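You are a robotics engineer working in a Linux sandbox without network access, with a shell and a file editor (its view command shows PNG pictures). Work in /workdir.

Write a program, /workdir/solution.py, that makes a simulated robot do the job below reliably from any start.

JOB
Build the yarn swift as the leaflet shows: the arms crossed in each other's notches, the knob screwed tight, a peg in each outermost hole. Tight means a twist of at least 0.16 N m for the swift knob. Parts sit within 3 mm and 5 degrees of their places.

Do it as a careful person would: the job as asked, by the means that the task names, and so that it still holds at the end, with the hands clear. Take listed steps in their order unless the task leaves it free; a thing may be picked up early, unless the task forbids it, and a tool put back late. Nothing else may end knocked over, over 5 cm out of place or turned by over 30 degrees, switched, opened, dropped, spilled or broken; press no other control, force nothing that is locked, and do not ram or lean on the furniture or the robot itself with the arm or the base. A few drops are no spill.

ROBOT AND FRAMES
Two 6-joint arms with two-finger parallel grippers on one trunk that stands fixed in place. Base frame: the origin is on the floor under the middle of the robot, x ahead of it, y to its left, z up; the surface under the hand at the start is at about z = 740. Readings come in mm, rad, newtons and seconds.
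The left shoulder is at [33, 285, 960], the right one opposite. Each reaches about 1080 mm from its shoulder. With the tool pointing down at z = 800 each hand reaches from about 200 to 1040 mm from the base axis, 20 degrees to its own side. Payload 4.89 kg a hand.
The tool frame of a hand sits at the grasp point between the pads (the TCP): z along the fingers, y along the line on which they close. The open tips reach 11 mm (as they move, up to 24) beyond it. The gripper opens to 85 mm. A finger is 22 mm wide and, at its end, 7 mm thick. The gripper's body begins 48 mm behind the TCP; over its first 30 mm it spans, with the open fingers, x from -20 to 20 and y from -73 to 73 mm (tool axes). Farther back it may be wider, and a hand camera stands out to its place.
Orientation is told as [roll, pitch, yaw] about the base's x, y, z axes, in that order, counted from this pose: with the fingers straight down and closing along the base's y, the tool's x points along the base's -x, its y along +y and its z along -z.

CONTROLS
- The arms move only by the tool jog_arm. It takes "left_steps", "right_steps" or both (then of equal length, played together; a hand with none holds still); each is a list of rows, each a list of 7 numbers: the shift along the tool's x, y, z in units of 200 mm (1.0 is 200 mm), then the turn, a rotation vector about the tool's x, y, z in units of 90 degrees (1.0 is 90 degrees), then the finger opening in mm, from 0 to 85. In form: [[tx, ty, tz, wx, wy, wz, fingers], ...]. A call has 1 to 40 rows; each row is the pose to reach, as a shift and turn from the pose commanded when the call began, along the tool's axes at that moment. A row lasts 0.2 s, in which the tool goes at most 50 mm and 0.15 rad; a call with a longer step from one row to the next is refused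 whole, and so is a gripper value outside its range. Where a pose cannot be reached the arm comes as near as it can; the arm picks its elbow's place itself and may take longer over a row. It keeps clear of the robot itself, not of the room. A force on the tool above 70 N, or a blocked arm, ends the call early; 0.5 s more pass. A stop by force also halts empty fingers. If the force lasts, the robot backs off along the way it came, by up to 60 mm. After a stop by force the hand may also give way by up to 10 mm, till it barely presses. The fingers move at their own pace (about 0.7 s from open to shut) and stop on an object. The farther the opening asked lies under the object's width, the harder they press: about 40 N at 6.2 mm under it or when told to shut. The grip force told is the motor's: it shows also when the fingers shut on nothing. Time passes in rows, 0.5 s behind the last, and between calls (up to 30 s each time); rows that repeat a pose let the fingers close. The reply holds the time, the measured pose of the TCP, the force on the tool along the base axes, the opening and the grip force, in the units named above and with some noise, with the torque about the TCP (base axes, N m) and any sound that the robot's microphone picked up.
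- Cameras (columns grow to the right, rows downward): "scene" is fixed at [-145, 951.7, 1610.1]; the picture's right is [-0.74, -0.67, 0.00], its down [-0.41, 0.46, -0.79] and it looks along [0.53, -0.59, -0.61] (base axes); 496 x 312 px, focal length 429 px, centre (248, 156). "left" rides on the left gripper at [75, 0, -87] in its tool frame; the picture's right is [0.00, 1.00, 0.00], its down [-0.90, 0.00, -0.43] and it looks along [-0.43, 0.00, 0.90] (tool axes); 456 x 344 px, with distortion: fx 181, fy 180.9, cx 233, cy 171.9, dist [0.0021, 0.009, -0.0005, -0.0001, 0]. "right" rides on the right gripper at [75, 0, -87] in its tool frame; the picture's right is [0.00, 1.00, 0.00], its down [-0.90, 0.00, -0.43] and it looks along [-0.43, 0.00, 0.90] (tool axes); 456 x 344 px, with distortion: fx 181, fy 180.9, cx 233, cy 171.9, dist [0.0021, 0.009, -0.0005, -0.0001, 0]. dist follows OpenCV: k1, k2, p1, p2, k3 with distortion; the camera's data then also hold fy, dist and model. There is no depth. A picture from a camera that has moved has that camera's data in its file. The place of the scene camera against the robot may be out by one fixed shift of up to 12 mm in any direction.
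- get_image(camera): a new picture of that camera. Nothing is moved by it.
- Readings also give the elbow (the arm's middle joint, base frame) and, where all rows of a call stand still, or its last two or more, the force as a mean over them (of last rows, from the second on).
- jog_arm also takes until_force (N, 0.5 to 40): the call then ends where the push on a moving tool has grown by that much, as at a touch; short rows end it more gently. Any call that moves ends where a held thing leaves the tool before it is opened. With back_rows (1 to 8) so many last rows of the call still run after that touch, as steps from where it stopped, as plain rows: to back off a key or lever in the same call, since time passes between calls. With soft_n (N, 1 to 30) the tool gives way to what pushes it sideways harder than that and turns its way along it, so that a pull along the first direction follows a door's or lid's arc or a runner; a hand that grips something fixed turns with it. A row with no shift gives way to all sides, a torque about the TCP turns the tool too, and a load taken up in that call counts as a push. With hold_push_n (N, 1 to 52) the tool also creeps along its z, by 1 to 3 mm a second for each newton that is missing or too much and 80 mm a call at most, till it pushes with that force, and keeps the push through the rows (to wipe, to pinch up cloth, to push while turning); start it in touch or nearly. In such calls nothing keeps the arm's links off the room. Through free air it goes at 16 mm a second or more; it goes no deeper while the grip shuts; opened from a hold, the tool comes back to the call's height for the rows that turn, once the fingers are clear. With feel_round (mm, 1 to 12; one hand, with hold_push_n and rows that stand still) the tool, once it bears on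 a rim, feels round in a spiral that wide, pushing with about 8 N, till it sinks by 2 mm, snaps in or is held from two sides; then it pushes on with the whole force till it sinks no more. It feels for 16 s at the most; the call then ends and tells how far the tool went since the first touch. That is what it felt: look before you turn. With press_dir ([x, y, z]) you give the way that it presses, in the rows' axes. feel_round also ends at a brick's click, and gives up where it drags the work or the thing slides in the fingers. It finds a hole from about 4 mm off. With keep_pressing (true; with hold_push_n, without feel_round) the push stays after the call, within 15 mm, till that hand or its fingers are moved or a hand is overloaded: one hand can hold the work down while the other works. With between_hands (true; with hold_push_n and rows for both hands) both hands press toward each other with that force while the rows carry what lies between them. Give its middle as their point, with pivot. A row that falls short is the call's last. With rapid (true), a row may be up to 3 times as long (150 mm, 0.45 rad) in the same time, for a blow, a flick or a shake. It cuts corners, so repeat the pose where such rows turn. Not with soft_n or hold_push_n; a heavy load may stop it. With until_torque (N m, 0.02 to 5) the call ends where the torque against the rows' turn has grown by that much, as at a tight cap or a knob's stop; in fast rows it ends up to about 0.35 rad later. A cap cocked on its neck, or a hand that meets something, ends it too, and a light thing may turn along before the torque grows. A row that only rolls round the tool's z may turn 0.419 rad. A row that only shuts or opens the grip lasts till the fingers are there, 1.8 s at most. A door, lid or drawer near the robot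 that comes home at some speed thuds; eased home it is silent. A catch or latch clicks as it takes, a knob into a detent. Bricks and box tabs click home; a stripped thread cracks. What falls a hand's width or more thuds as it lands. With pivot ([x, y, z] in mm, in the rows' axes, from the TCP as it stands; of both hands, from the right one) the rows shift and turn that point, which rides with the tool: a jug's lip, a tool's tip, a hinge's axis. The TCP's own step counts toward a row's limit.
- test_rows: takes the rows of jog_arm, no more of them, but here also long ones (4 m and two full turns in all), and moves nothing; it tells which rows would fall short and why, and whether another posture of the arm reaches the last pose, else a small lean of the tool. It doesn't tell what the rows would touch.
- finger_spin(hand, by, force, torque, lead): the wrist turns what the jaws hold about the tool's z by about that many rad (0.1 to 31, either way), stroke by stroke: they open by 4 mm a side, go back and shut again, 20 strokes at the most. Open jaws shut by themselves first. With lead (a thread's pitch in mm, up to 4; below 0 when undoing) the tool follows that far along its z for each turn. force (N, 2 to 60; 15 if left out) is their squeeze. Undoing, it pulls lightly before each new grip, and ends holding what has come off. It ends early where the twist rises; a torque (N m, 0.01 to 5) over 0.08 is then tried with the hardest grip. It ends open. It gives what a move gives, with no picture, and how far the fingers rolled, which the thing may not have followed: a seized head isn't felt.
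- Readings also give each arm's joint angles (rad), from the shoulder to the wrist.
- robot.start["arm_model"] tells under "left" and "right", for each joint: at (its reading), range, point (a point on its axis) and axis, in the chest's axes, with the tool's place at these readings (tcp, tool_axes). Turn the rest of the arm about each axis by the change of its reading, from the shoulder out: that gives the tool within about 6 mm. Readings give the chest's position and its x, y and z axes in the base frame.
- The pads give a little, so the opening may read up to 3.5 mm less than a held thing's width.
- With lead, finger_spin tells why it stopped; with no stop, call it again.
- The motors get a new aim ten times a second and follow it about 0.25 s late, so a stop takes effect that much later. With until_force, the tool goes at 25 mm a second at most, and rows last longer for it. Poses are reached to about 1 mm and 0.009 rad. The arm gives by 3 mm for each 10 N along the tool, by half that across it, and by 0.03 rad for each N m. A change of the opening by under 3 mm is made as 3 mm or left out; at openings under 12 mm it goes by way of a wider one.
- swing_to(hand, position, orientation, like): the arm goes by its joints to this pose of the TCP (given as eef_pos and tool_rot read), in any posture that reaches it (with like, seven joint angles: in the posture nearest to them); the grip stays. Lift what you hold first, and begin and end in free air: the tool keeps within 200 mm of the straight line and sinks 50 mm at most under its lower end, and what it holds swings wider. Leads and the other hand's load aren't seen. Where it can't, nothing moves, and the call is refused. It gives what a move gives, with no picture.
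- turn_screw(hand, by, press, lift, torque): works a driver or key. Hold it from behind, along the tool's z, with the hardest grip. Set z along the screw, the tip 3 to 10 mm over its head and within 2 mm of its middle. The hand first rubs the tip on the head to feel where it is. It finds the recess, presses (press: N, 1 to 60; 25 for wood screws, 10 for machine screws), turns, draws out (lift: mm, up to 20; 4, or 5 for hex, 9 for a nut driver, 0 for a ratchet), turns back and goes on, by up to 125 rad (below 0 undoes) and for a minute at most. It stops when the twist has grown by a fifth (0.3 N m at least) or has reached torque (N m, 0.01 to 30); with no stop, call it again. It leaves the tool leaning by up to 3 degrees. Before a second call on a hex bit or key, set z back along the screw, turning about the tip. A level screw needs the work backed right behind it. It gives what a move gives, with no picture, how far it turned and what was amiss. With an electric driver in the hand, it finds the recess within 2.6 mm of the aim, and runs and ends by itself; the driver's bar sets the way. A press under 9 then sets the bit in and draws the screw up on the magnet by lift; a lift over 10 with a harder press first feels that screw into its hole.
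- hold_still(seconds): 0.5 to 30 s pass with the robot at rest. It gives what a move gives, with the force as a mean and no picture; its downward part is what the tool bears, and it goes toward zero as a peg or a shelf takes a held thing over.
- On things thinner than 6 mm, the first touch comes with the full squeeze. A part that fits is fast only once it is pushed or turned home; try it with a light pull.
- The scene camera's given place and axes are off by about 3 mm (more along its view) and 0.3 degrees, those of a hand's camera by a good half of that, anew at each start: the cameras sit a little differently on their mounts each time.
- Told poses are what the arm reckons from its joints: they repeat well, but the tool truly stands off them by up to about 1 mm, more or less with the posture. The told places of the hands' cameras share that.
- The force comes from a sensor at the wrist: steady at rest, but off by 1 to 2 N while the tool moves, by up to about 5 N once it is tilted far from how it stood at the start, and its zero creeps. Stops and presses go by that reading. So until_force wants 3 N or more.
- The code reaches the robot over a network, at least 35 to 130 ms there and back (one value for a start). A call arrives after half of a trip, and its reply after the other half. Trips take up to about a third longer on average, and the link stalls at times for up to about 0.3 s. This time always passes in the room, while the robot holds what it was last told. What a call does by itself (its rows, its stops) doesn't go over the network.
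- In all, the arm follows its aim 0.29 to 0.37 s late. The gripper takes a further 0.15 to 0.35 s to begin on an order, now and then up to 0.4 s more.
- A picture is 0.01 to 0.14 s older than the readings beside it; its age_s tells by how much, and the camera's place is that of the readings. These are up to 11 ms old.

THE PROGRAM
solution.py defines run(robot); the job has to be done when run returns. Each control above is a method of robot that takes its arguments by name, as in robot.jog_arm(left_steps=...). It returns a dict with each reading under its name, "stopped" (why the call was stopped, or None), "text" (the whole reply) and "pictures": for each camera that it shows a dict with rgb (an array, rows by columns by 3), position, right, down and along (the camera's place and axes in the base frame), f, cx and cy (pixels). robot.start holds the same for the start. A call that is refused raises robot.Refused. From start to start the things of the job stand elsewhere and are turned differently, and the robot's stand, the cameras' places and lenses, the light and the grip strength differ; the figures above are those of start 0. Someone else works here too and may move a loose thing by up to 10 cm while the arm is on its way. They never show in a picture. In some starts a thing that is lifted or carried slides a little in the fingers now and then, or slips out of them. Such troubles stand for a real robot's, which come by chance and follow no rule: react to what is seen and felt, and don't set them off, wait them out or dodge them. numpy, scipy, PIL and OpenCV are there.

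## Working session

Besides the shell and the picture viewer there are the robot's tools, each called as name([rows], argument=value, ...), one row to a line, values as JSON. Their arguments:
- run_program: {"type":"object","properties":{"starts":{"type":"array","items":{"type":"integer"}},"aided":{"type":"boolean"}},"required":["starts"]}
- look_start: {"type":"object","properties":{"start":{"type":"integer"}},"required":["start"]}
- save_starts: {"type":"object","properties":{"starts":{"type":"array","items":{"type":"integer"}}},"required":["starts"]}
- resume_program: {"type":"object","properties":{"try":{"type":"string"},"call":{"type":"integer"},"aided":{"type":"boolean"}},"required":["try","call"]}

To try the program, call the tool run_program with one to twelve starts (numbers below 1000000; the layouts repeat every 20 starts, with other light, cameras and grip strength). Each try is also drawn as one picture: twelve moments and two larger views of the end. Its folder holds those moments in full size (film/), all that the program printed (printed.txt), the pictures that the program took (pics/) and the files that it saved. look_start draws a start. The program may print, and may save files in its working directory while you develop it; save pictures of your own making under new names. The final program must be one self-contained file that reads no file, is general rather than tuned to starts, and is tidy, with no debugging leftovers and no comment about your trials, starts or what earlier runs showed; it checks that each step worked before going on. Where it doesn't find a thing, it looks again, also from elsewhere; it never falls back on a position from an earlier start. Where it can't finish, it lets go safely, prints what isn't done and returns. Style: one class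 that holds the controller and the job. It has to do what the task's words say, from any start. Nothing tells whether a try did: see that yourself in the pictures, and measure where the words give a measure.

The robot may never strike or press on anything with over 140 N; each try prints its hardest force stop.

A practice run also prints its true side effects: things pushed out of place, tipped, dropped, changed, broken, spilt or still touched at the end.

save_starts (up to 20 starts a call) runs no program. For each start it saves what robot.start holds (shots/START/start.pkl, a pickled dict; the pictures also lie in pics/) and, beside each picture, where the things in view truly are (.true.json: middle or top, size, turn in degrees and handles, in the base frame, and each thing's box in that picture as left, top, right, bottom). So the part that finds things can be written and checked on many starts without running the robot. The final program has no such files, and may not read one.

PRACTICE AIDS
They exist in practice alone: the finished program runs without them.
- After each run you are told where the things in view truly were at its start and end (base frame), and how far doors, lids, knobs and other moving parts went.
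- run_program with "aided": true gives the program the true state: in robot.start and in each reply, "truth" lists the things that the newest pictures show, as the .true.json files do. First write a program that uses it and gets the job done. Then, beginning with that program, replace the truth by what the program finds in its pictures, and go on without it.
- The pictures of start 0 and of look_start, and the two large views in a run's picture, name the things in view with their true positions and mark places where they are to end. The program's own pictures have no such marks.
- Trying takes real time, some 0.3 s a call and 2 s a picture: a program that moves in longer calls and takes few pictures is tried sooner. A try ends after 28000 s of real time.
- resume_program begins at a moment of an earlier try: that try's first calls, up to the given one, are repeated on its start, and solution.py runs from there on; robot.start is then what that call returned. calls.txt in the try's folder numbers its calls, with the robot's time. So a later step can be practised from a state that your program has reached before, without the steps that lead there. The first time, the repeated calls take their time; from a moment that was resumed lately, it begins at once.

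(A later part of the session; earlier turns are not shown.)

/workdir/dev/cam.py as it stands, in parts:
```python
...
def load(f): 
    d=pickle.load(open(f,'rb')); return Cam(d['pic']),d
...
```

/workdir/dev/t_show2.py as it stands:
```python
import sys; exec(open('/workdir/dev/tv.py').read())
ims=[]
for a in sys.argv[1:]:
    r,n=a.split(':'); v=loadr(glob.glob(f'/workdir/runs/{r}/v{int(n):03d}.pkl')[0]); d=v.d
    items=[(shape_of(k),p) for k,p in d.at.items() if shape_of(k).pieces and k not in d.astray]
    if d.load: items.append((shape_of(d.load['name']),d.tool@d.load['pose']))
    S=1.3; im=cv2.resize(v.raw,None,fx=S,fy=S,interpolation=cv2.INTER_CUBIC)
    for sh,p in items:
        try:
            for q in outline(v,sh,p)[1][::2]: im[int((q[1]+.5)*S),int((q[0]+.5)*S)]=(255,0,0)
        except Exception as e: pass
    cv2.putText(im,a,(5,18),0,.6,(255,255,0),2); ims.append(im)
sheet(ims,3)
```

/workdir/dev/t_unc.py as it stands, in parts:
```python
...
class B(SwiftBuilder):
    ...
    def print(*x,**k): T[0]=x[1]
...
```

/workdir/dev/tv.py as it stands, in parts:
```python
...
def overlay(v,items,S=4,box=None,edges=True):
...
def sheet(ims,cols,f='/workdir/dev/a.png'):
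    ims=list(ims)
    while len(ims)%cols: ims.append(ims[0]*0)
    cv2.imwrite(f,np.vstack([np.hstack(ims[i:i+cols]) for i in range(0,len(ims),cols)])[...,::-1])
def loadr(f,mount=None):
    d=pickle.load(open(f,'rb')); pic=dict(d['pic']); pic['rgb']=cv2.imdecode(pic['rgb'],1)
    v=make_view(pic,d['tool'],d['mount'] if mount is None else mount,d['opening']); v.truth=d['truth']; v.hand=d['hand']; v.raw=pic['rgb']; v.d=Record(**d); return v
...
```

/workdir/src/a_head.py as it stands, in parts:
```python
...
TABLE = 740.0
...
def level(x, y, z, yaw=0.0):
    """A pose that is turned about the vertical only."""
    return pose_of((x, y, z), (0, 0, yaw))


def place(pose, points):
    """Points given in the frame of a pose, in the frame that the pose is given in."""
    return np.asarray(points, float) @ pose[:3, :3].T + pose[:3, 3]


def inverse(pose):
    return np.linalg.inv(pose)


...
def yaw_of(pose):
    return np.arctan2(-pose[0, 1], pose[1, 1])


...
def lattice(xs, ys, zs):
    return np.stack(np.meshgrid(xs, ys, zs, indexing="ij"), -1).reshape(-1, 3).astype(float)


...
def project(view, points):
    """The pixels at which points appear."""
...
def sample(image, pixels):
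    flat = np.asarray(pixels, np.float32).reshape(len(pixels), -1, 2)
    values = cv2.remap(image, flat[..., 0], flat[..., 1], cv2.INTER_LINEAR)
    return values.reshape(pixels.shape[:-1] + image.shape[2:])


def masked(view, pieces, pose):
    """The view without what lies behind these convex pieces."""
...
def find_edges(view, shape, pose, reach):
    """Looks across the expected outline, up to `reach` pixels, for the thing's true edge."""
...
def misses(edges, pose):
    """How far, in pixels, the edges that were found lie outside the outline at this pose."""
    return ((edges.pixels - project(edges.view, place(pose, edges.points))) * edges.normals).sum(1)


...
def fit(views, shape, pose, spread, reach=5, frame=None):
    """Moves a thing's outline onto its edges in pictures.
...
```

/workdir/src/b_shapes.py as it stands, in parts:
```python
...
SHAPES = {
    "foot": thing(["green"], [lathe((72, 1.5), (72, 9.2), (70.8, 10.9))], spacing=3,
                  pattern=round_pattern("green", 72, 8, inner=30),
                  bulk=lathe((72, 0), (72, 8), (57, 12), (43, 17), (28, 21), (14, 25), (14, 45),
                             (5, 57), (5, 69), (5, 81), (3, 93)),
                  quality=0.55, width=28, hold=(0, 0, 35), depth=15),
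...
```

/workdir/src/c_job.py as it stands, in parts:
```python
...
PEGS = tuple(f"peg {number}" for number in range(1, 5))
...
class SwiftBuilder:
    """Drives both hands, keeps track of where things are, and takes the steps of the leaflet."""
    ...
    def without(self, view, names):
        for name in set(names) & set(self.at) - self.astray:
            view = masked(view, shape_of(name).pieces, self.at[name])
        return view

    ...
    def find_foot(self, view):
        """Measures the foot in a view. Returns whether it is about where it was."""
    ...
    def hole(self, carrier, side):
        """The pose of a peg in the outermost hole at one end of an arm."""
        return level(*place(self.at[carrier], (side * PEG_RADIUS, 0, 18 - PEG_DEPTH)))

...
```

run_program(starts=[270,271,272,273,274,275,276,277,278,280,284,286], aided=true)

```text
start 270: the program ran to its end; ended at 809 s after 569 calls; force stops 0; side effects: none; picture: runs/040_start270/film.png
truly, at the start (base frame, mm): swift foot middle [747.0, 137.0, 786.0], turned -88.0 degrees; bearing bush middle [478.0, 104.0, 746.0], turned -58.0 degrees; swift arm middle [618.0, 373.0, 749.0], turned 4.0 degrees; swift arm middle [608.0, 510.0, 749.0], turned -20.0 degrees; brass washer middle [495.0, -163.0, 758.0], turned -103.0 degrees; yarn peg middle [720.0, -17.0, 799.0], turned -119.0 degrees; yarn peg middle [698.0, -56.0, 799.0], turned -119.0 degrees; yarn peg middle [675.0, -95.0, 799.0], turned -119.0 degrees; yarn peg middle [653.0, -134.0, 799.0], turned -119.0 degrees; swift knob middle [638.0, -306.0, 754.0], turned -2.0 degrees; fittings board middle [495.0, -163.0, 748.0], turned -103.0 degrees; leaflet middle [949.0, 222.0, 873.0], turned -93.0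 degrees; yarn peg block middle [687.0, -76.0, 751.0], turned -119.0 degrees
truly, at the end (base frame, mm): swift foot middle [598.0, 68.0, 786.0], turned -107.0 degrees; swift arm middle [598.0, 69.0, 806.0], turned 72.0 degrees; swift arm middle [598.0, 69.0, 806.0], turned -19.0 degrees; brass washer middle [598.0, 68.0, 817.0], turned -118.0 degrees; yarn peg middle [548.0, -83.0, 851.0], turned -179.0 degrees; yarn peg middle [749.0, 16.0, 851.0], turned -125.0 degrees; yarn peg middle [446.0, 120.0, 851.0], turned 93.0 degrees; yarn peg middle [648.0, 220.0, 851.0], turned 180.0 degrees; swift knob middle [598.0, 68.0, 835.0], turned -159.0 degrees
knob the knob is not in the fingers | peg 2 the peg 2 is not in the fingers END t 808.8 12

start 271: the program ran to its end; ended at 842 s after 608 calls; force stops 0; side effects: none; picture: runs/040_start271/film.png
truly, at the start (base frame, mm): swift foot middle [638.0, 60.0, 786.0], turned 160.0 degrees; bearing bush middle [662.0, -104.0, 746.0], turned 173.0 degrees; swift arm middle [583.0, 212.0, 749.0], turned -172.0 degrees; swift arm middle [725.0, 323.0, 749.0], turned 5.0 degrees; brass washer middle [492.0, -247.0, 758.0], turned -117.0 degrees; yarn peg middle [712.0, -245.0, 799.0], turned -95.0 degrees; yarn peg middle [708.0, -290.0, 799.0], turned -95.0 degrees; yarn peg middle [704.0, -335.0, 799.0], turned -95.0 degrees; yarn peg middle [701.0, -380.0, 799.0], turned -95.0 degrees; swift knob middle [621.0, -410.0, 754.0], turned 70.0 degrees; yarn peg block middle [706.0, -313.0, 751.0], turned -95.0 degrees; fittings board middle [492.0, -247.0, 748.0], turned -117.0 degrees
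truly, at the end (base frame, mm): swift foot middle [609.0, 51.0, 786.0], turned 83.0 degrees; swift arm middle [608.0, 51.0, 806.0], turned -176.0 degrees; swift arm middle [609.0, 51.0, 806.0], turned 96.0 degrees; brass washer middle [609.0, 51.0, 817.0], turned -101.0 degrees; yarn peg middle [625.0, -108.0, 852.0], turned -96.0 degrees; yarn peg middle [768.0, 63.0, 851.0], turned -125.0 degrees; yarn peg middle [449.0, 39.0, 851.0], turned -150.0 degrees; yarn peg middle [593.0, 211.0, 850.0], turned 51.0 degrees; swift knob middle [609.0, 51.0, 835.0], turned 73.0 degrees
peg 1 the peg 1 is not in the fingers | peg 1 the peg 1 has to be laid down first | peg 2 the peg 2 is not in the fingers END t 842.4 12

start 272: the program ran to its end; ended at 606 s after 355 calls; force stops 0; side effects: none; picture: runs/040_start272/film.png
truly, at the start (base frame, mm): swift foot middle [753.0, 52.0, 786.0], turned -142.0 degrees; bearing bush middle [608.0, 21.0, 746.0], turned -54.0 degrees; swift arm middle [632.0, 228.0, 749.0], turned -2.0 degrees; swift arm middle [641.0, 350.0, 749.0], turned -22.0 degrees; brass washer middle [539.0, -297.0, 758.0], turned -88.0 degrees; yarn peg middle [800.0, -194.0, 799.0], turned -100.0 degrees; yarn peg middle [792.0, -238.0, 799.0], turned -100.0 degrees; yarn peg middle [784.0, -282.0, 799.0], turned -100.0 degrees; yarn peg middle [776.0, -326.0, 799.0], turned -100.0 degrees; swift knob middle [679.0, -124.0, 754.0], turned -133.0 degrees; fittings board middle [539.0, -297.0, 748.0], turned -88.0 degrees; yarn peg block middle [788.0, -260.0, 751.0], turned -100.0 degrees
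truly, at the end (base frame, mm): swift foot middle [563.0, -88.0, 786.0], turned -159.0 degrees; bearing bush middle [563.0, -88.0, 791.0], turned -55.0 degrees; swift arm middle [563.0, -88.0, 806.0], turned 34.0 degrees; swift arm middle [563.0, -88.0, 806.0], turned -56.0 degrees; brass washer middle [563.0, -88.0, 817.0], turned -89.0 degrees; yarn peg middle [653.0, -221.0, 851.0], turned -101.0 degrees; yarn peg middle [696.0, 1.0, 851.0], turned -100.0 degrees; yarn peg middle [430.0, -177.0, 851.0], turned -55.0 degrees; yarn peg middle [475.0, 46.0, 851.0], turned -127.0 degrees; swift knob middle [563.0, -88.0, 835.0], turned -146.0 degrees
peg 1 the peg 1 is not in the fingers | peg 4 the peg 4 is not in the fingers END t 606.2 12

start 273: the program ran to its end; ended at 750 s after 718 calls; force stops 0; side effects: none; picture: runs/040_start273/film.png
truly, at the start (base frame, mm): swift foot middle [491.0, -3.0, 786.0], turned -74.0 degrees; bearing bush middle [405.0, -177.0, 746.0], turned -39.0 degrees; swift arm middle [458.0, 159.0, 749.0], turned 5.0 degrees; swift arm middle [460.0, 330.0, 749.0], turned 3.0 degrees; brass washer middle [300.0, -316.0, 758.0], turned -92.0 degrees; yarn peg middle [588.0, -355.0, 799.0], turned -117.0 degrees; yarn peg middle [568.0, -395.0, 799.0], turned -117.0 degrees; yarn peg middle [547.0, -435.0, 799.0], turned -117.0 degrees; yarn peg middle [526.0, -475.0, 799.0], turned -117.0 degrees; swift knob middle [318.0, -492.0, 754.0], turned 27.0 degrees; yarn peg block middle [557.0, -415.0, 751.0], turned -117.0 degrees; fittings board middle [300.0, -316.0, 748.0], turned -92.0 degrees
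truly, at the end (base frame, mm): swift foot middle [491.0, -4.0, 786.0], turned -74.0 degrees; swift arm middle [491.0, -3.0, 806.0], turned 39.0 degrees; swift arm middle [491.0, -3.0, 806.0], turned -51.0 degrees; brass washer middle [491.0, -4.0, 817.0], turned -98.0 degrees; yarn peg middle [591.0, -128.0, 852.0], turned 14.0 degrees; yarn peg middle [367.0, -104.0, 851.0], turned 44.0 degrees; yarn peg middle [615.0, 98.0, 851.0], turned 174.0 degrees; swift knob middle [491.0, -4.0, 835.0], turned 31.0 degrees; yarn peg block middle [557.0, -415.0, 751.0], turned -117.0 degrees; fittings board middle [300.0, -316.0, 748.0], turned -92.0 degrees
peg 3 the peg 3 is not in the fingers | peg 4 the peg 4 is not in the fingers | peg 4 the peg 4 has to be laid down first END t 750.2 12

start 274: the program ran to its end; ended at 871 s after 756 calls; force stops 0; side effects: none; picture: runs/040_start274/film.png
truly, at the start (base frame, mm): swift foot middle [375.0, 70.0, 786.0], turned -121.0 degrees; bearing bush middle [438.0, -110.0, 746.0], turned 179.0 degrees; swift arm middle [550.0, 247.0, 749.0], turned 5.0 degrees; swift arm middle [481.0, 348.0, 749.0], turned -6.0 degrees; brass washer middle [309.0, -337.0, 758.0], turned -97.0 degrees; yarn peg middle [510.0, -237.0, 799.0], turned -105.0 degrees; yarn peg middle [498.0, -281.0, 799.0], turned -105.0 degrees; yarn peg middle [486.0, -324.0, 799.0], turned -105.0 degrees; yarn peg middle [475.0, -368.0, 799.0], turned -105.0 degrees; swift knob middle [504.0, -91.0, 754.0], turned -171.0 degrees; cotton reel middle [796.0, -570.0, 768.0], turned -90.0 degrees; leaflet middle [715.0, -100.0, 873.0], turned -78.0 degrees; cotton reel middle [846.0, -500.0, 768.0], turned -90.0 degrees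; yarn peg block middle [492.0, -302.0, 751.0], turned -105.0 degrees
truly, at the end (base frame, mm): swift foot middle [375.0, 69.0, 786.0], turned -121.0 degrees; swift arm middle [374.0, 69.0, 806.0], turned 11.0 degrees; swift arm middle [374.0, 69.0, 806.0], turned -80.0 degrees; brass washer middle [375.0, 69.0, 817.0], turned -155.0 degrees; yarn peg middle [218.0, 38.0, 851.0], turned -60.0 degrees; yarn peg middle [401.0, -89.0, 851.0], turned 48.0 degrees; yarn peg middle [348.0, 227.0, 851.0], turned -176.0 degrees; yarn peg middle [531.0, 101.0, 851.0], turned 126.0 degrees; swift knob middle [375.0, 69.0, 835.0], turned 162.0 degrees; fittings board middle [309.0, -337.0, 748.0], turned -97.0 degrees
peg 1 the swift is not where it was | peg 3 the peg 3 is not in the fingers | peg 4 the peg 4 is not in the fingers | peg 4 the peg 4 has to be laid down first END t 870.9 12

start 275: the program ran to its end; ended at 1736 s after 1250 calls; force stops 0; side effects: hw knob on the floor; picture: runs/040_start275/film.png
truly, at the start (base frame, mm): swift foot middle [489.0, -93.0, 786.0], turned 175.0 degrees; bearing bush middle [399.0, -468.0, 746.0], turned 85.0 degrees; swift arm middle [441.0, 198.0, 749.0], turned 1.0 degrees; swift arm middle [489.0, 293.0, 749.0], turned -5.0 degrees; brass washer middle [354.0, -284.0, 758.0], turned -93.0 degrees; yarn peg middle [486.0, -278.0, 799.0], turned -93.0 degrees; yarn peg middle [483.0, -323.0, 799.0], turned -93.0 degrees; yarn peg middle [480.0, -368.0, 799.0], turned -93.0 degrees; yarn peg middle [478.0, -413.0, 799.0], turned -93.0 degrees; swift knob middle [291.0, -35.0, 754.0], turned -52.0 degrees; leaflet middle [771.0, 21.0, 873.0], turned -97.0 degrees; yarn peg block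 middle [482.0, -346.0, 751.0], turned -93.0 degrees; fittings board middle [354.0, -284.0, 748.0], turned -93.0 degrees
truly, at the end (base frame, mm): swift foot middle [489.0, -93.0, 786.0], turned 175.0 degrees; swift arm middle [490.0, -93.0, 806.0], turned 61.0 degrees; swift arm middle [490.0, -93.0, 806.0], turned -31.0 degrees; brass washer middle [490.0, -93.0, 817.0], turned -70.0 degrees; yarn peg middle [486.0, -278.0, 799.0], turned -93.0 degrees; yarn peg middle [483.0, -323.0, 799.0], turned -93.0 degrees; yarn peg middle [480.0, -368.0, 799.0], turned -93.0 degrees; yarn peg middle [478.0, -413.0, 799.0], turned -93.0 degrees; yarn peg block middle [482.0, -346.0, 751.0], turned -93.0 degrees; fittings board middle [354.0, -284.0, 748.0], turned -93.0 degrees
knob the knob is not in the fingers | knob the knob was not found | knob the knob was not found | knob the knob was not found | knob the knob was not found | knob the knob was not found | knob the knob was not found | knob the knob was not found END t 1736.1 5

start 276: the program ran to its end; ended at 1330 s after 978 calls; force stops 0; side effects: hw knob on the floor; picture: runs/040_start276/film.png
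truly, at the start (base frame, mm): swift foot middle [420.0, 168.0, 786.0], turned 106.0 degrees; bearing bush middle [570.0, 122.0, 746.0], turned 21.0 degrees; swift arm middle [628.0, 330.0, 749.0], turned 6.0 degrees; swift arm middle [582.0, 458.0, 749.0], turned -8.0 degrees; brass washer middle [416.0, -208.0, 758.0], turned -105.0 degrees; yarn peg middle [606.0, -195.0, 799.0], turned -83.0 degrees; yarn peg middle [611.0, -240.0, 799.0], turned -83.0 degrees; yarn peg middle [617.0, -284.0, 799.0], turned -83.0 degrees; yarn peg middle [623.0, -329.0, 799.0], turned -83.0 degrees; swift knob middle [563.0, -130.0, 754.0], turned 130.0 degrees; yarn peg block middle [614.0, -262.0, 751.0], turned -83.0 degrees; fittings board middle [416.0, -208.0, 748.0], turned -105.0 degrees; leaflet middle [817.0, 2.0, 873.0], turned -93.0 degrees
truly, at the end (base frame, mm): swift foot middle [420.0, 168.0, 786.0], turned 106.0 degrees; swift arm middle [419.0, 168.0, 806.0], turned -166.0 degrees; swift arm middle [419.0, 167.0, 806.0], turned 102.0 degrees; brass washer middle [419.0, 168.0, 817.0], turned 67.0 degrees; yarn peg middle [606.0, -195.0, 799.0], turned -83.0 degrees; yarn peg middle [611.0, -240.0, 799.0], turned -83.0 degrees; yarn peg middle [617.0, -284.0, 799.0], turned -83.0 degrees; yarn peg middle [623.0, -329.0, 799.0], turned -83.0 degrees
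lower the lower is not in the fingers | knob the knob is not in the fingers | knob the knob was not found | knob the knob was not found | knob the knob was not found | knob the knob was not found | knob the knob was not found | knob the knob was not found | knob the knob was not found END t 1330.1 5

start 277: the program ran to its end; ended at 764 s after 598 calls; force stops 0; side effects: none; picture: runs/040_start277/film.png
truly, at the start (base frame, mm): swift foot middle [588.0, 116.0, 786.0], turned -50.0 degrees; bearing bush middle [715.0, -338.0, 746.0], turned -54.0 degrees; swift arm middle [399.0, 42.0, 749.0], turned 84.0 degrees; swift arm middle [605.0, 327.0, 749.0], turned 24.0 degrees; brass washer middle [425.0, -284.0, 758.0], turned -91.0 degrees; yarn peg middle [615.0, -250.0, 799.0], turned -94.0 degrees; yarn peg middle [612.0, -295.0, 799.0], turned -94.0 degrees; yarn peg middle [609.0, -339.0, 799.0], turned -94.0 degrees; yarn peg middle [605.0, -384.0, 799.0], turned -94.0 degrees; swift knob middle [542.0, -112.0, 754.0], turned 36.0 degrees; yarn peg block middle [610.0, -317.0, 751.0], turned -94.0 degrees; fittings board middle [425.0, -284.0, 748.0], turned -91.0 degrees
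truly, at the end (base frame, mm): swift foot middle [538.0, 126.0, 786.0], turned -68.0 degrees; swift arm middle [539.0, 126.0, 806.0], turned -1.0 degrees; swift arm middle [539.0, 126.0, 806.0], turned 91.0 degrees; brass washer middle [539.0, 126.0, 817.0], turned -96.0 degrees; yarn peg middle [540.0, -34.0, 851.0], turned -94.0 degrees; yarn peg middle [699.0, 123.0, 851.0], turned -98.0 degrees; yarn peg middle [378.0, 128.0, 851.0], turned -100.0 degrees; yarn peg middle [537.0, 286.0, 851.0], turned 122.0 degrees; swift knob middle [538.0, 126.0, 835.0], turned 166.0 degrees
knob the knob is not in the fingers | peg 1 the peg 1 is not in the fingers END t 763.9 12

start 278: the program ran to its end; ended at 644 s after 384 calls; force stops 0; side effects: none; picture: runs/040_start278/film.png
truly, at the start (base frame, mm): 
truly, at the end (base frame, mm): swift foot middle [658.0, -109.0, 786.0], turned -146.0 degrees; swift arm middle [658.0, -108.0, 806.0], turned 54.0 degrees; swift arm middle [658.0, -108.0, 806.0], turned -37.0 degrees; brass washer middle [658.0, -108.0, 817.0], turned -115.0 degrees; yarn peg middle [565.0, -238.0, 851.0], turned -146.0 degrees; yarn peg middle [786.0, -204.0, 852.0], turned -92.0 degrees; yarn peg middle [530.0, -12.0, 850.0], turned -114.0 degrees; yarn peg middle [752.0, 21.0, 851.0], turned 178.0 degrees; swift knob middle [658.0, -109.0, 835.0], turned -163.0 degrees; fittings board middle [432.0, -346.0, 748.0], turned -108.0 degrees
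peg 2 the peg 2 is not in the fingers | peg 4 the peg 4 is not in the fingers END t 644.0 12

start 280: the program ran to its end; ended at 866 s after 680 calls; force stops 0; side effects: none; picture: runs/040_start280/film.png
truly, at the start (base frame, mm): 
truly, at the end (base frame, mm): swift foot middle [541.0, 119.0, 786.0], turned 75.0 degrees; swift arm middle [541.0, 118.0, 806.0], turned -6.0 degrees; swift arm middle [541.0, 118.0, 806.0], turned 85.0 degrees; brass washer middle [540.0, 119.0, 817.0], turned -117.0 degrees; yarn peg middle [527.0, -41.0, 851.0], turned -180.0 degrees; yarn peg middle [699.0, 101.0, 851.0], turned -59.0 degrees; yarn peg middle [382.0, 136.0, 851.0], turned -87.0 degrees; yarn peg middle [554.0, 277.0, 851.0], turned -161.0 degrees; swift knob middle [541.0, 119.0, 835.0], turned -7.0 degrees
peg 3 the peg 3 is not in the fingers | peg 3 the peg 3 has to be laid down first | peg 4 the peg 4 is not in the fingers | peg 4 the peg 4 has to be laid down first END t 865.5 12

start 284: the program ran to its end; ended at 1032 s after 833 calls; force stops 0; side effects: none; picture: runs/040_start284/film.png
truly, at the start (base frame, mm): swift foot middle [645.0, 231.0, 786.0], turned 169.0 degrees; bearing bush middle [750.0, 13.0, 746.0], turned -160.0 degrees; swift arm middle [448.0, 131.0, 749.0], turned 87.0 degrees; swift arm middle [668.0, 381.0, 749.0], turned -7.0 degrees; brass washer middle [507.0, -173.0, 758.0], turned -94.0 degrees; yarn peg middle [764.0, -132.0, 799.0], turned -90.0 degrees; yarn peg middle [763.0, -177.0, 799.0], turned -90.0 degrees; yarn peg middle [763.0, -222.0, 799.0], turned -90.0 degrees; yarn peg middle [763.0, -267.0, 799.0], turned -90.0 degrees; swift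 knob middle [636.0, -148.0, 754.0], turned 127.0 degrees; fittings board middle [507.0, -173.0, 748.0], turned -94.0 degrees; yarn peg block middle [763.0, -200.0, 751.0], turned -90.0 degrees; leaflet middle [935.0, 38.0, 873.0], turned -86.0 degrees
truly, at the end (base frame, mm): swift foot middle [585.0, 81.0, 786.0], turned 150.0 degrees; swift arm middle [585.0, 81.0, 806.0], turned 86.0 degrees; swift arm middle [585.0, 81.0, 806.0], turned 176.0 degrees; brass washer middle [585.0, 81.0, 817.0], turned 170.0 degrees; yarn peg middle [574.0, -78.0, 851.0], turned -19.0 degrees; yarn peg middle [426.0, 91.0, 852.0], turned 157.0 degrees; yarn peg middle [596.0, 241.0, 851.0], turned -164.0 degrees; yarn peg middle [745.0, 71.0, 850.0], turned 101.0 degrees; swift knob middle [585.0, 81.0, 835.0], turned 130.0 degrees
lower the lower is not in the fingers | peg 3 the peg 3 is not in the fingers | peg 3 the peg 3 has to be laid down first | peg 3 the peg 3 is not in the fingers | peg 3 the peg 3 has to be laid down first | peg 4 the peg 4 is not in the fingers | peg 4 the peg 4 has to be laid down first END t 1032.3 12

start 286: the program ran to its end; ended at 803 s after 579 calls; force stops 0; side effects: none; picture: runs/040_start286/film.png
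truly, at the start (base frame, mm): 
truly, at the end (base frame, mm): swift foot middle [453.0, 69.0, 786.0], turned 112.0 degrees; swift arm middle [452.0, 68.0, 806.0], turned -31.0 degrees; swift arm middle [452.0, 68.0, 806.0], turned 61.0 degrees; brass washer middle [452.0, 69.0, 817.0], turned -96.0 degrees; yarn peg middle [375.0, -72.0, 850.0], turned 32.0 degrees; yarn peg middle [590.0, -13.0, 851.0], turned -115.0 degrees; yarn peg middle [314.0, 150.0, 851.0], turned -118.0 degrees; yarn peg middle [530.0, 208.0, 852.0], turned 164.0 degrees; swift knob middle [453.0, 69.0, 835.0], turned -173.0 degrees
upper the upper is not in the fingers | upper the upper is not in the fingers | knob the knob is not in the fingers | peg 4 the peg 4 is not in the fingers END t 802.7 12
```

```bash
cd /workdir; grep -n -B14 -A12 "swift is not where" runs/040_start274/log.txt | cut -c1-180; echo; tail -8 runs/040_start273/log.txt | cut -c1-180
```

```text
81-foot seen [375.  69.] 0.8
82-v45rc352 peg 1 in hand [-0.3 -0.1 -0.1] 1.0 [-0.4 -0.1  0. ] [0.3 0.1] 1.0
83-foot seen [375.1  67.8] 0.83
84-lower seen [ 0.2  0.1 -0.1] -0.0 0.73
85-correction [   1.4   -0.2 -101.6]
86-v46rc355 peg 1 in hand [0.2 0.1 0.2] 0.91 [ 0.1 -0.   0.1] [0.3 0.1] 0.88
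87-foot seen [374.9  68.6] 0.81
88-lower seen [ 0.  -0.3 -0.1] 0.0 0.73
89-correction [-0.1  0.3 -0.3]
90-short -1.1 [0.0, 0.9, 1.0] False
91-v47rc358 in hole [0.1 0.3 0.6] 0.99
92-v48rc363 foot seen [374.8  68.6] 0.9
93-v49rc365 foot seen [375.1  68.3] 0.77
94-v50rc367 foot seen [375.1  68.4] 0.77
95:v51rc369 SETBACK peg 1 the swift is not where it was
96--- peg 1 t 483.3 call 369
97-v52lc375 v53lc379 upper seen [ 0.3  1.  -0. ] 0.3 0.98
98-stage near foot searched [375.  68. 740.] 0.64
99-v54lc383 v55lc387 v56lc391 foot identified [375.3  69.2 740. ] [-0. -0.  1.] 1.0
100-v57lc395 v58lc399 v59lc403 foot seen [376.   69.6] 0.94
101-upper seen [ 0.3 -0.1 -0.2] 0.0 0.99
102-shares [1. 1. 1.] shares [0. 0. 0.] shares [0. 0.] shares [0. 0.] pegs counted 1
103--- peg 2 t 524.2 call 403
104-turn cross 0.0 3.0 3.0
105-grasp [ 486. -324.  822.] 1.31 0.0 20.7 v60rc410 block measured [ 491.7 -302.4  740. ] 0.99
106-grasp [ 486. -324.  822.] 1.31 0.0 20.6 v61rc413 block measured [ 491.8 -302.5  740. ] 0.99
107-draw out [0. 0. 0.]

v92rc704 foot seen [491.7  -4. ] 0.99
upper seen [-0.2  0.8 -0.1] 0.1 0.99
peg 4 sits [ 0.3 -0.2 -1. ] 0.2 0.98
-- last look t 733.4 call 704
v93rc708 v94rc712 v95rc716 foot seen [491.   -3.9] 1.0
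upper seen [ 0.5  0.4 -0.2] -0.1 0.93
shares [0.99 1.  ] shares [1. 1. 1.] shares [0.96 1.   1.  ] shares [1. 1.] pegs counted 4
END t 750.2 12
```

View /workdir/runs/040_start273/film.png

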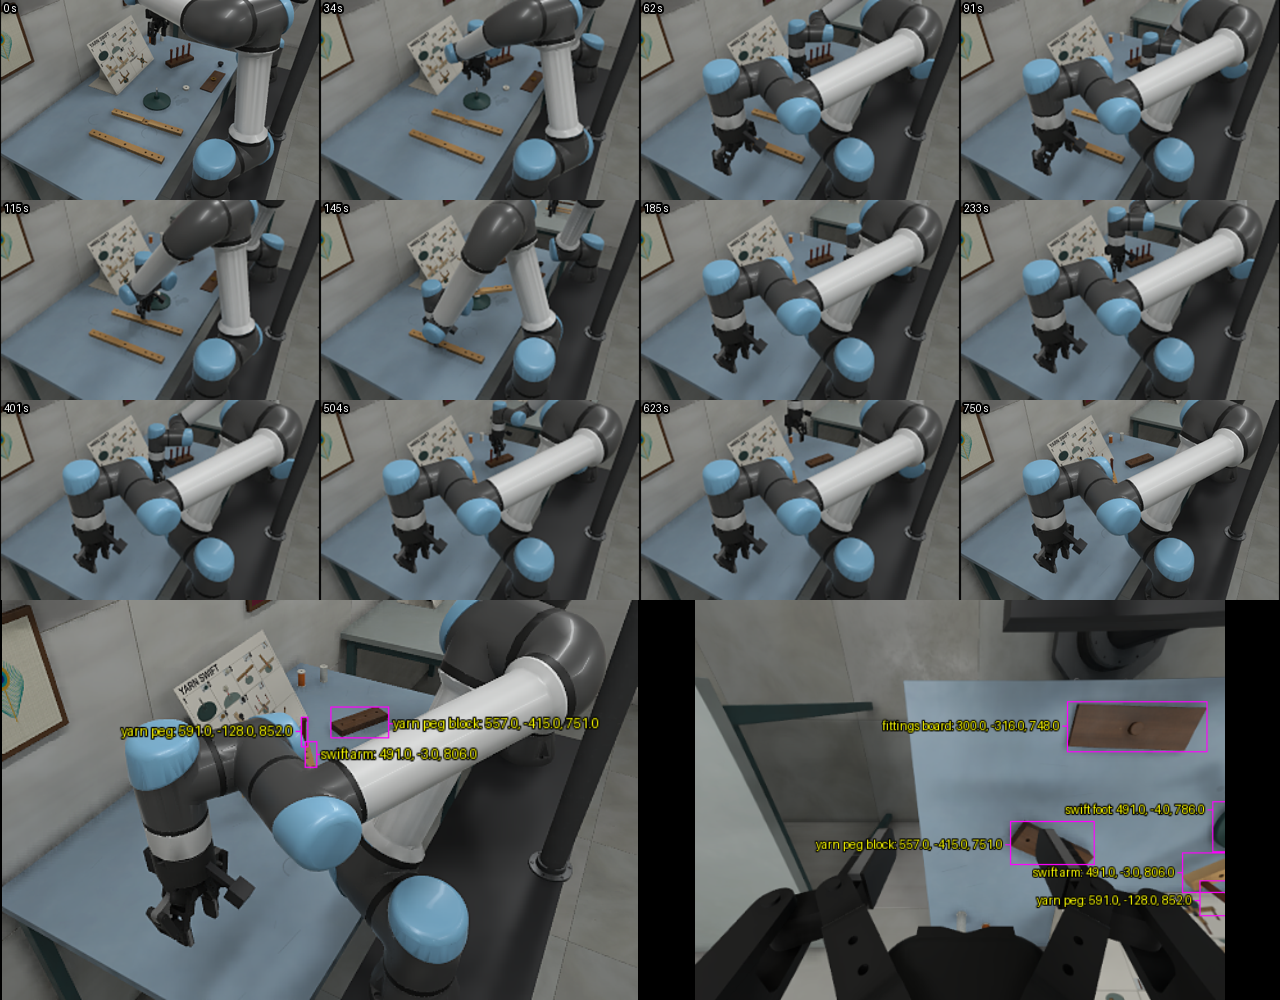

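```bash
cd /workdir; python3 dev/t_show2.py 040_start274:45 040_start274:46 040_start274:48 040_start274:49 040_start274:50 040_start274:52; sed -n 68,82p runs/040_start274/log.txt | cut -c1-160
```

```text
spin 33.6 [375.0, 68.9, 857.2] [0.011, -0.002, 0.946] 
  !! 327 finger_spin t 440.3 ['stopped: the twist at the wrist rose to the torque asked for']
spin 37.0 [374.4, 68.4, 856.1] [0.004, 0.004, 1.021] the twist at the wrist rose to the torque asked for
v40rc332 foot seen [374.5  68.3] 0.99
knob sits [ 0.   0.7 -0.3] 0.1 0.81
v41rc333 foot seen [374.5  68.4] 0.99
upper seen [ 0.3  0.6 -0.2] -0.3 0.99
-- peg 1 t 444.5 call 333
turn cross 0.0 3.0 3.0
grasp [ 475. -365.  822.] 1.31 -0.0 20.8 v42rc338 block measured [ 492. -302.  740.] 1.0
grasp [ 475. -367.  822.] 1.31 0.0 20.7 v43rc341 block measured [ 491.7 -302.1  740. ] 0.99
draw out [0. 0. 0.]
v44rc350 peg 1 in hand [-0.3  0.2 -0.1] 0.91 [-2.1  0.1 -1.4] [2.2 0.1] 0.9
foot seen [375.  69.] 0.8
v45rc352 peg 1 in hand [-0.3 -0.1 -0.1] 1.0 [-0.4 -0.1  0. ] [0.3 0.1] 1.0
```

View /workdir/dev/a.png

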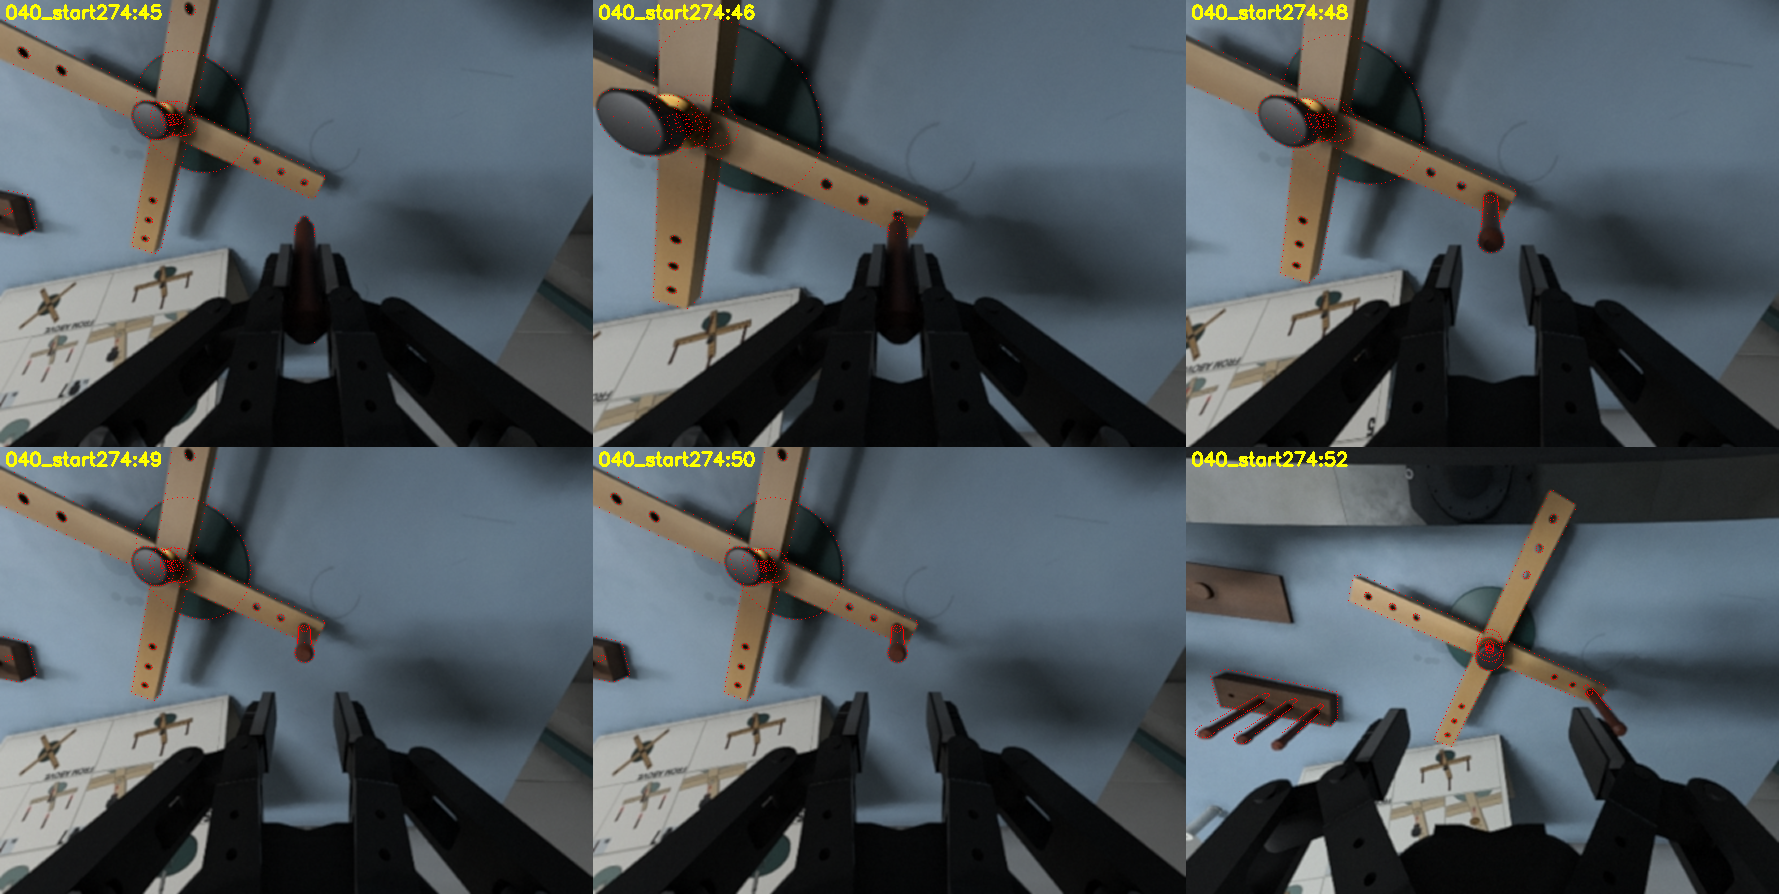

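```bash
cd /workdir; cat > dev/t_x.py <<'E'
import sys; exec(open('/workdir/dev/tv.py').read())
ims=[]
for n in (46,48,49):
    v=loadr(f'/workdir/runs/040_start274/v{n:03d}.pkl'); d=v.d
    b=SwiftBuilder.__new__(SwiftBuilder); b.at=d.at; b.done=set(d.done); b.astray=d.astray
    w=b.without(v,b.done-{"foot","bush","lower"})
    f=fit([w],SHAPES['lower'],d.at['lower'],(0.7, 0.7, 0.4, 0.003, 0.006, 0.05),6); print(f.quality)
    e=find_edges(w,SHAPES['lower'],f.pose,1.5); m=misses(e,f.pose); print('low weight',np.mean(e.weight<.7),'miss',np.mean(np.abs(m)>.7))
    for side in (-1,1):
        for x in (-150,-100,-60,60,100,150):
            p=project(v,place(f.pose,[[x,side*15,8]])); print(side,x,np.round(sample(v.colour,p)[0],2),end=' | ')
        print()
    im=overlay(w,[(SHAPES['lower'],f.pose)],4); ims.append(im[:900,:1300])
sheet(ims[1:],1)
E
python3 dev/t_x.py
```

```text
0.6682991305034091
low weight 0.09433962264150944 miss 0.2830188679245283
-1 -150 [0. 0. 0.] | -1 -100 [0. 0. 0.] | -1 -60 [0.02 0.65 0.01] | -1 60 [-0.03  0.77  0.03] | -1 100 [-0.08  0.84  0.04] | -1 150 [-0.15  0.88  0.05] | 
1 -150 [0. 0. 0.] | 1 -100 [0. 0. 0.] | 1 -60 [0. 0. 0.] | 1 60 [-0.94  0.7   0.06] | 1 100 [-0.76  0.52  0.03] | 1 150 [-0.67  0.49  0.02] | 
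0.5808147663606932
low weight 0.07692307692307693 miss 0.8571428571428571
-1 -150 [0. 0. 0.] | -1 -100 [0.02 0.19 0.  ] | -1 -60 [ 0.07  0.54 -0.  ] | -1 60 [-0.11  0.73  0.02] | -1 100 [-0.08  0.67  0.01] | -1 150 [-0.16  0.67  0.01] | 
1 -150 [0. 0. 0.] | 1 -100 [0. 0. 0.] | 1 -60 [-0.14  0.56  0.01] | 1 60 [-0.28  0.68  0.03] | 1 100 [-0.29  0.67  0.03] | 1 150 [-0.36  0.68  0.03] | 
0.6600451062789775
low weight 0.04198473282442748 miss 0.31297709923664124
-1 -150 [0.15 0.66 0.02] | -1 -100 [0.07 0.63 0.  ] | -1 -60 [0.05 0.62 0.  ] | -1 60 [-0.11  0.72  0.02] | -1 100 [-0.08  0.66  0.01] | -1 150 [-0.17  0.62  0.  ] | 
1 -150 [-0.14  0.28 -0.  ] | 1 -100 [-0.3   0.35 -0.  ] | 1 -60 [-0.45  0.49  0.01] | 1 60 [-0.57  0.68  0.05] | 1 100 [-0.39  0.57  0.02] | 1 150 [-0.4   0.57  0.02] | 
```

View /workdir/dev/a.png

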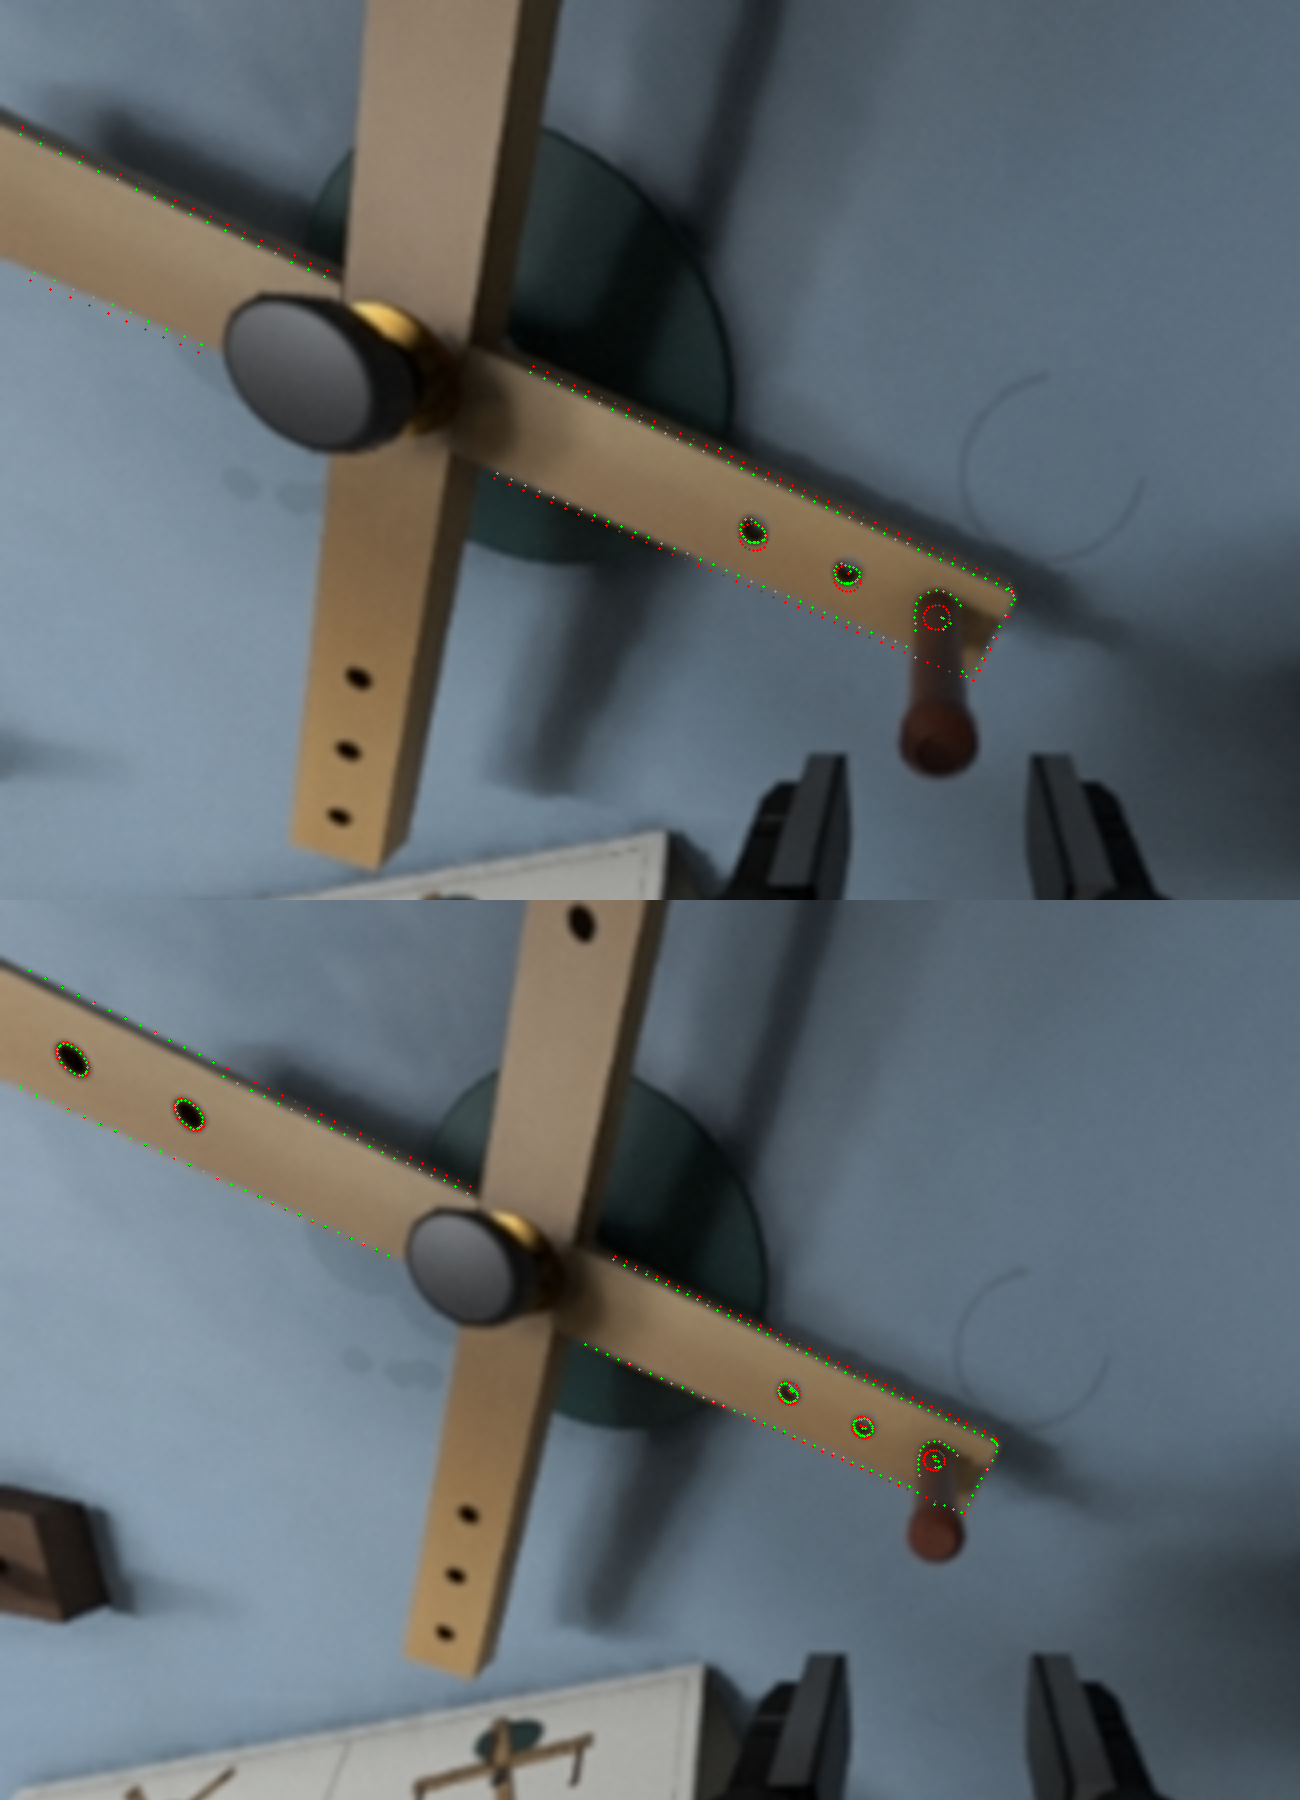

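```bash
cd /workdir; cat > dev/t_flank.py <<'E'
import sys; exec(open('/workdir/dev/tv.py').read())
import io,contextlib
def without_flank(view,pose):
    side=place(inverse(pose),view.camera[:3,3])[1]
    return masked(view,[lattice((-180,180),[np.copysign(15,side)],(0,18))],pose) if abs(side)>20 else view
R=[]
for pat in sys.argv[2:]:
  for f in sorted(glob.glob(f'/workdir/runs/{pat}*/v*.pkl')):
    d=pickle.load(open(f,'rb'))
    if 'tightening' not in d['done'] or not d['who'].endswith(('check_load','sits')) or d['astray']-set(PEGS): continue
    v=loadr(f); d=v.d
    b=SwiftBuilder.__new__(SwiftBuilder); b.at=dict(d.at); b.done=set(d.done); b.astray=d.astray
    peg=d.load['name'] if d.load else next((p for p in PEGS if p not in d.done),None)
    if not peg: continue
    name,side=d.holes[peg]
    v=masked(v,SHAPES['peg'].pieces,d.tool@d.load['pose'] if d.load else b.hole(name,side))
    with contextlib.redirect_stdout(io.StringIO()): b.find_foot(v)
    w=b.without(v,b.done-{"foot","bush",name}); hub=level(*b.at["foot"][:2,3],TABLE+57,yaw_of(b.at[name])); sp=(0.7, 0.7, 0.4, 0.003, 0.006, 0.05)
    A=fit([w],SHAPES[name],hub,sp,6); B=fit([without_flank(w,hub)],SHAPES[name],hub,sp,6)
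    false=[0,0]
    for t in (-12,-6,6,12):
        h=hub@level(0,0,0,np.radians(t))
        for k,u in enumerate((w,without_flank(w,h))):
            F=fit([u],SHAPES[name],h,sp,6)
            if abs(yaw_of(inverse(F.pose)@B.pose))>0.012: false[k]=max(false[k],F.quality)
    df=place(inverse(A.pose)@B.pose,(side*160,0,18))-(side*160,0,18)
    R.append((f[14:],A.quality,B.quality,*false,*df))
pickle.dump(R,open(sys.argv[1],'wb'))
E
(python3 dev/t_flank.py /tmp/r1.pkl 040 036 & python3 dev/t_flank.py /tmp/r2.pkl 031 035; wait); python3 - <<'E'
import pickle,numpy as np
R=pickle.load(open('/tmp/r1.pkl','rb'))+pickle.load(open('/tmp/r2.pkl','rb')); X=np.array([r[1:] for r in R]); print(len(R))
for k,n in enumerate(['A','B','falseA','falseB','dx','dy','dz']): print(n,np.round(np.percentile(X[:,k],[0,1,5,25,50,75,95,99,100]),2))
for k in (0,1):
    for i in np.argsort(X[:,k])[:10]: print(R[i][0],np.round(X[i],2))
    print()
for i in np.argsort(-X[:,3])[:6]: print(R[i][0],np.round(X[i],2))
E
```

```text
384
A [0.64 0.76 0.92 0.97 0.98 0.99 1.   1.   1.  ]
B [0.84 0.86 0.89 0.96 0.98 1.   1.   1.   1.  ]
falseA [0.06 0.08 0.08 0.1  0.12 0.14 0.32 0.5  0.65]
falseB [0.07 0.09 0.11 0.13 0.14 0.16 0.2  0.34 0.51]
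dx [-1.11 -0.12 -0.07 -0.02 -0.    0.01  0.04  0.1   0.12]
dy [-1.11 -0.48 -0.27 -0.01  0.06  0.19  0.38  0.47  1.98]
dz [-0.34 -0.09 -0.04  0.02  0.06  0.11  0.22  0.29  0.39]
040_start274/v048.pkl [ 0.64  0.88  0.14  0.2  -1.11  1.98 -0.34]
040_start274/v044.pkl [0.7  0.9  0.14 0.2  0.02 0.15 0.1 ]
040_start274/v045.pkl [ 0.73  0.96  0.14  0.17  0.03  0.13 -0.01]
040_start274/v046.pkl [0.73 0.92 0.16 0.16 0.01 0.11 0.07]
040_start274/v108.pkl [0.77 0.87 0.4  0.15 0.01 0.17 0.1 ]
040_start271/v051.pkl [ 0.81  0.86  0.19  0.19 -0.01 -0.37 -0.01]
035_start253/v068.pkl [0.83 0.91 0.42 0.16 0.01 0.41 0.14]
035_start246/v084.pkl [ 0.87  1.    0.11  0.14 -0.07  0.42  0.33]
036_start248/v091.pkl [ 0.88  1.    0.14  0.18  0.1  -1.11 -0.05]
035_start240/v106.pkl [ 0.89  1.    0.14  0.11 -0.03  0.09  0.04]

036_start261/v064.pkl [ 0.9   0.84  0.1   0.17 -0.1   0.3   0.22]
031_start153/v058.pkl [ 0.92  0.85  0.1   0.16 -0.01  0.25  0.15]
031_start142/v056.pkl [ 0.89  0.85  0.08  0.16 -0.07  0.24  0.13]
031_start155/v060.pkl [ 0.93  0.86  0.16  0.17 -0.01  0.19  0.1 ]
040_start271/v051.pkl [ 0.81  0.86  0.19  0.19 -0.01 -0.37 -0.01]
040_start274/v108.pkl [0.77 0.87 0.4  0.15 0.01 0.17 0.1 ]
031_start143/v057.pkl [ 0.93  0.87  0.12  0.19 -0.01 -0.28  0.18]
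035_start253/v066.pkl [ 0.93  0.87  0.12  0.13 -0.04  0.38  0.1 ]
036_start261/v069.pkl [ 0.93  0.88  0.29  0.11 -0.03  0.26  0.14]
035_start246/v103.pkl [ 0.93  0.88  0.1   0.15  0.   -0.12  0.13]

031_start140/v064.pkl [ 0.97  0.97  0.1   0.51 -0.04  0.18  0.09]
040_start271/v097.pkl [ 0.98  0.97  0.09  0.5  -0.02  0.    0.07]
031_start154/v074.pkl [ 0.98  0.97  0.09  0.39 -0.03  0.09  0.1 ]
031_start158/v057.pkl [ 0.97  0.95  0.09  0.39 -0.    0.11  0.12]
036_start261/v075.pkl [ 1.    1.    0.13  0.33 -0.04  0.11  0.02]
031_start154/v069.pkl [ 0.95  0.93  0.1   0.29 -0.    0.15  0.14]
```

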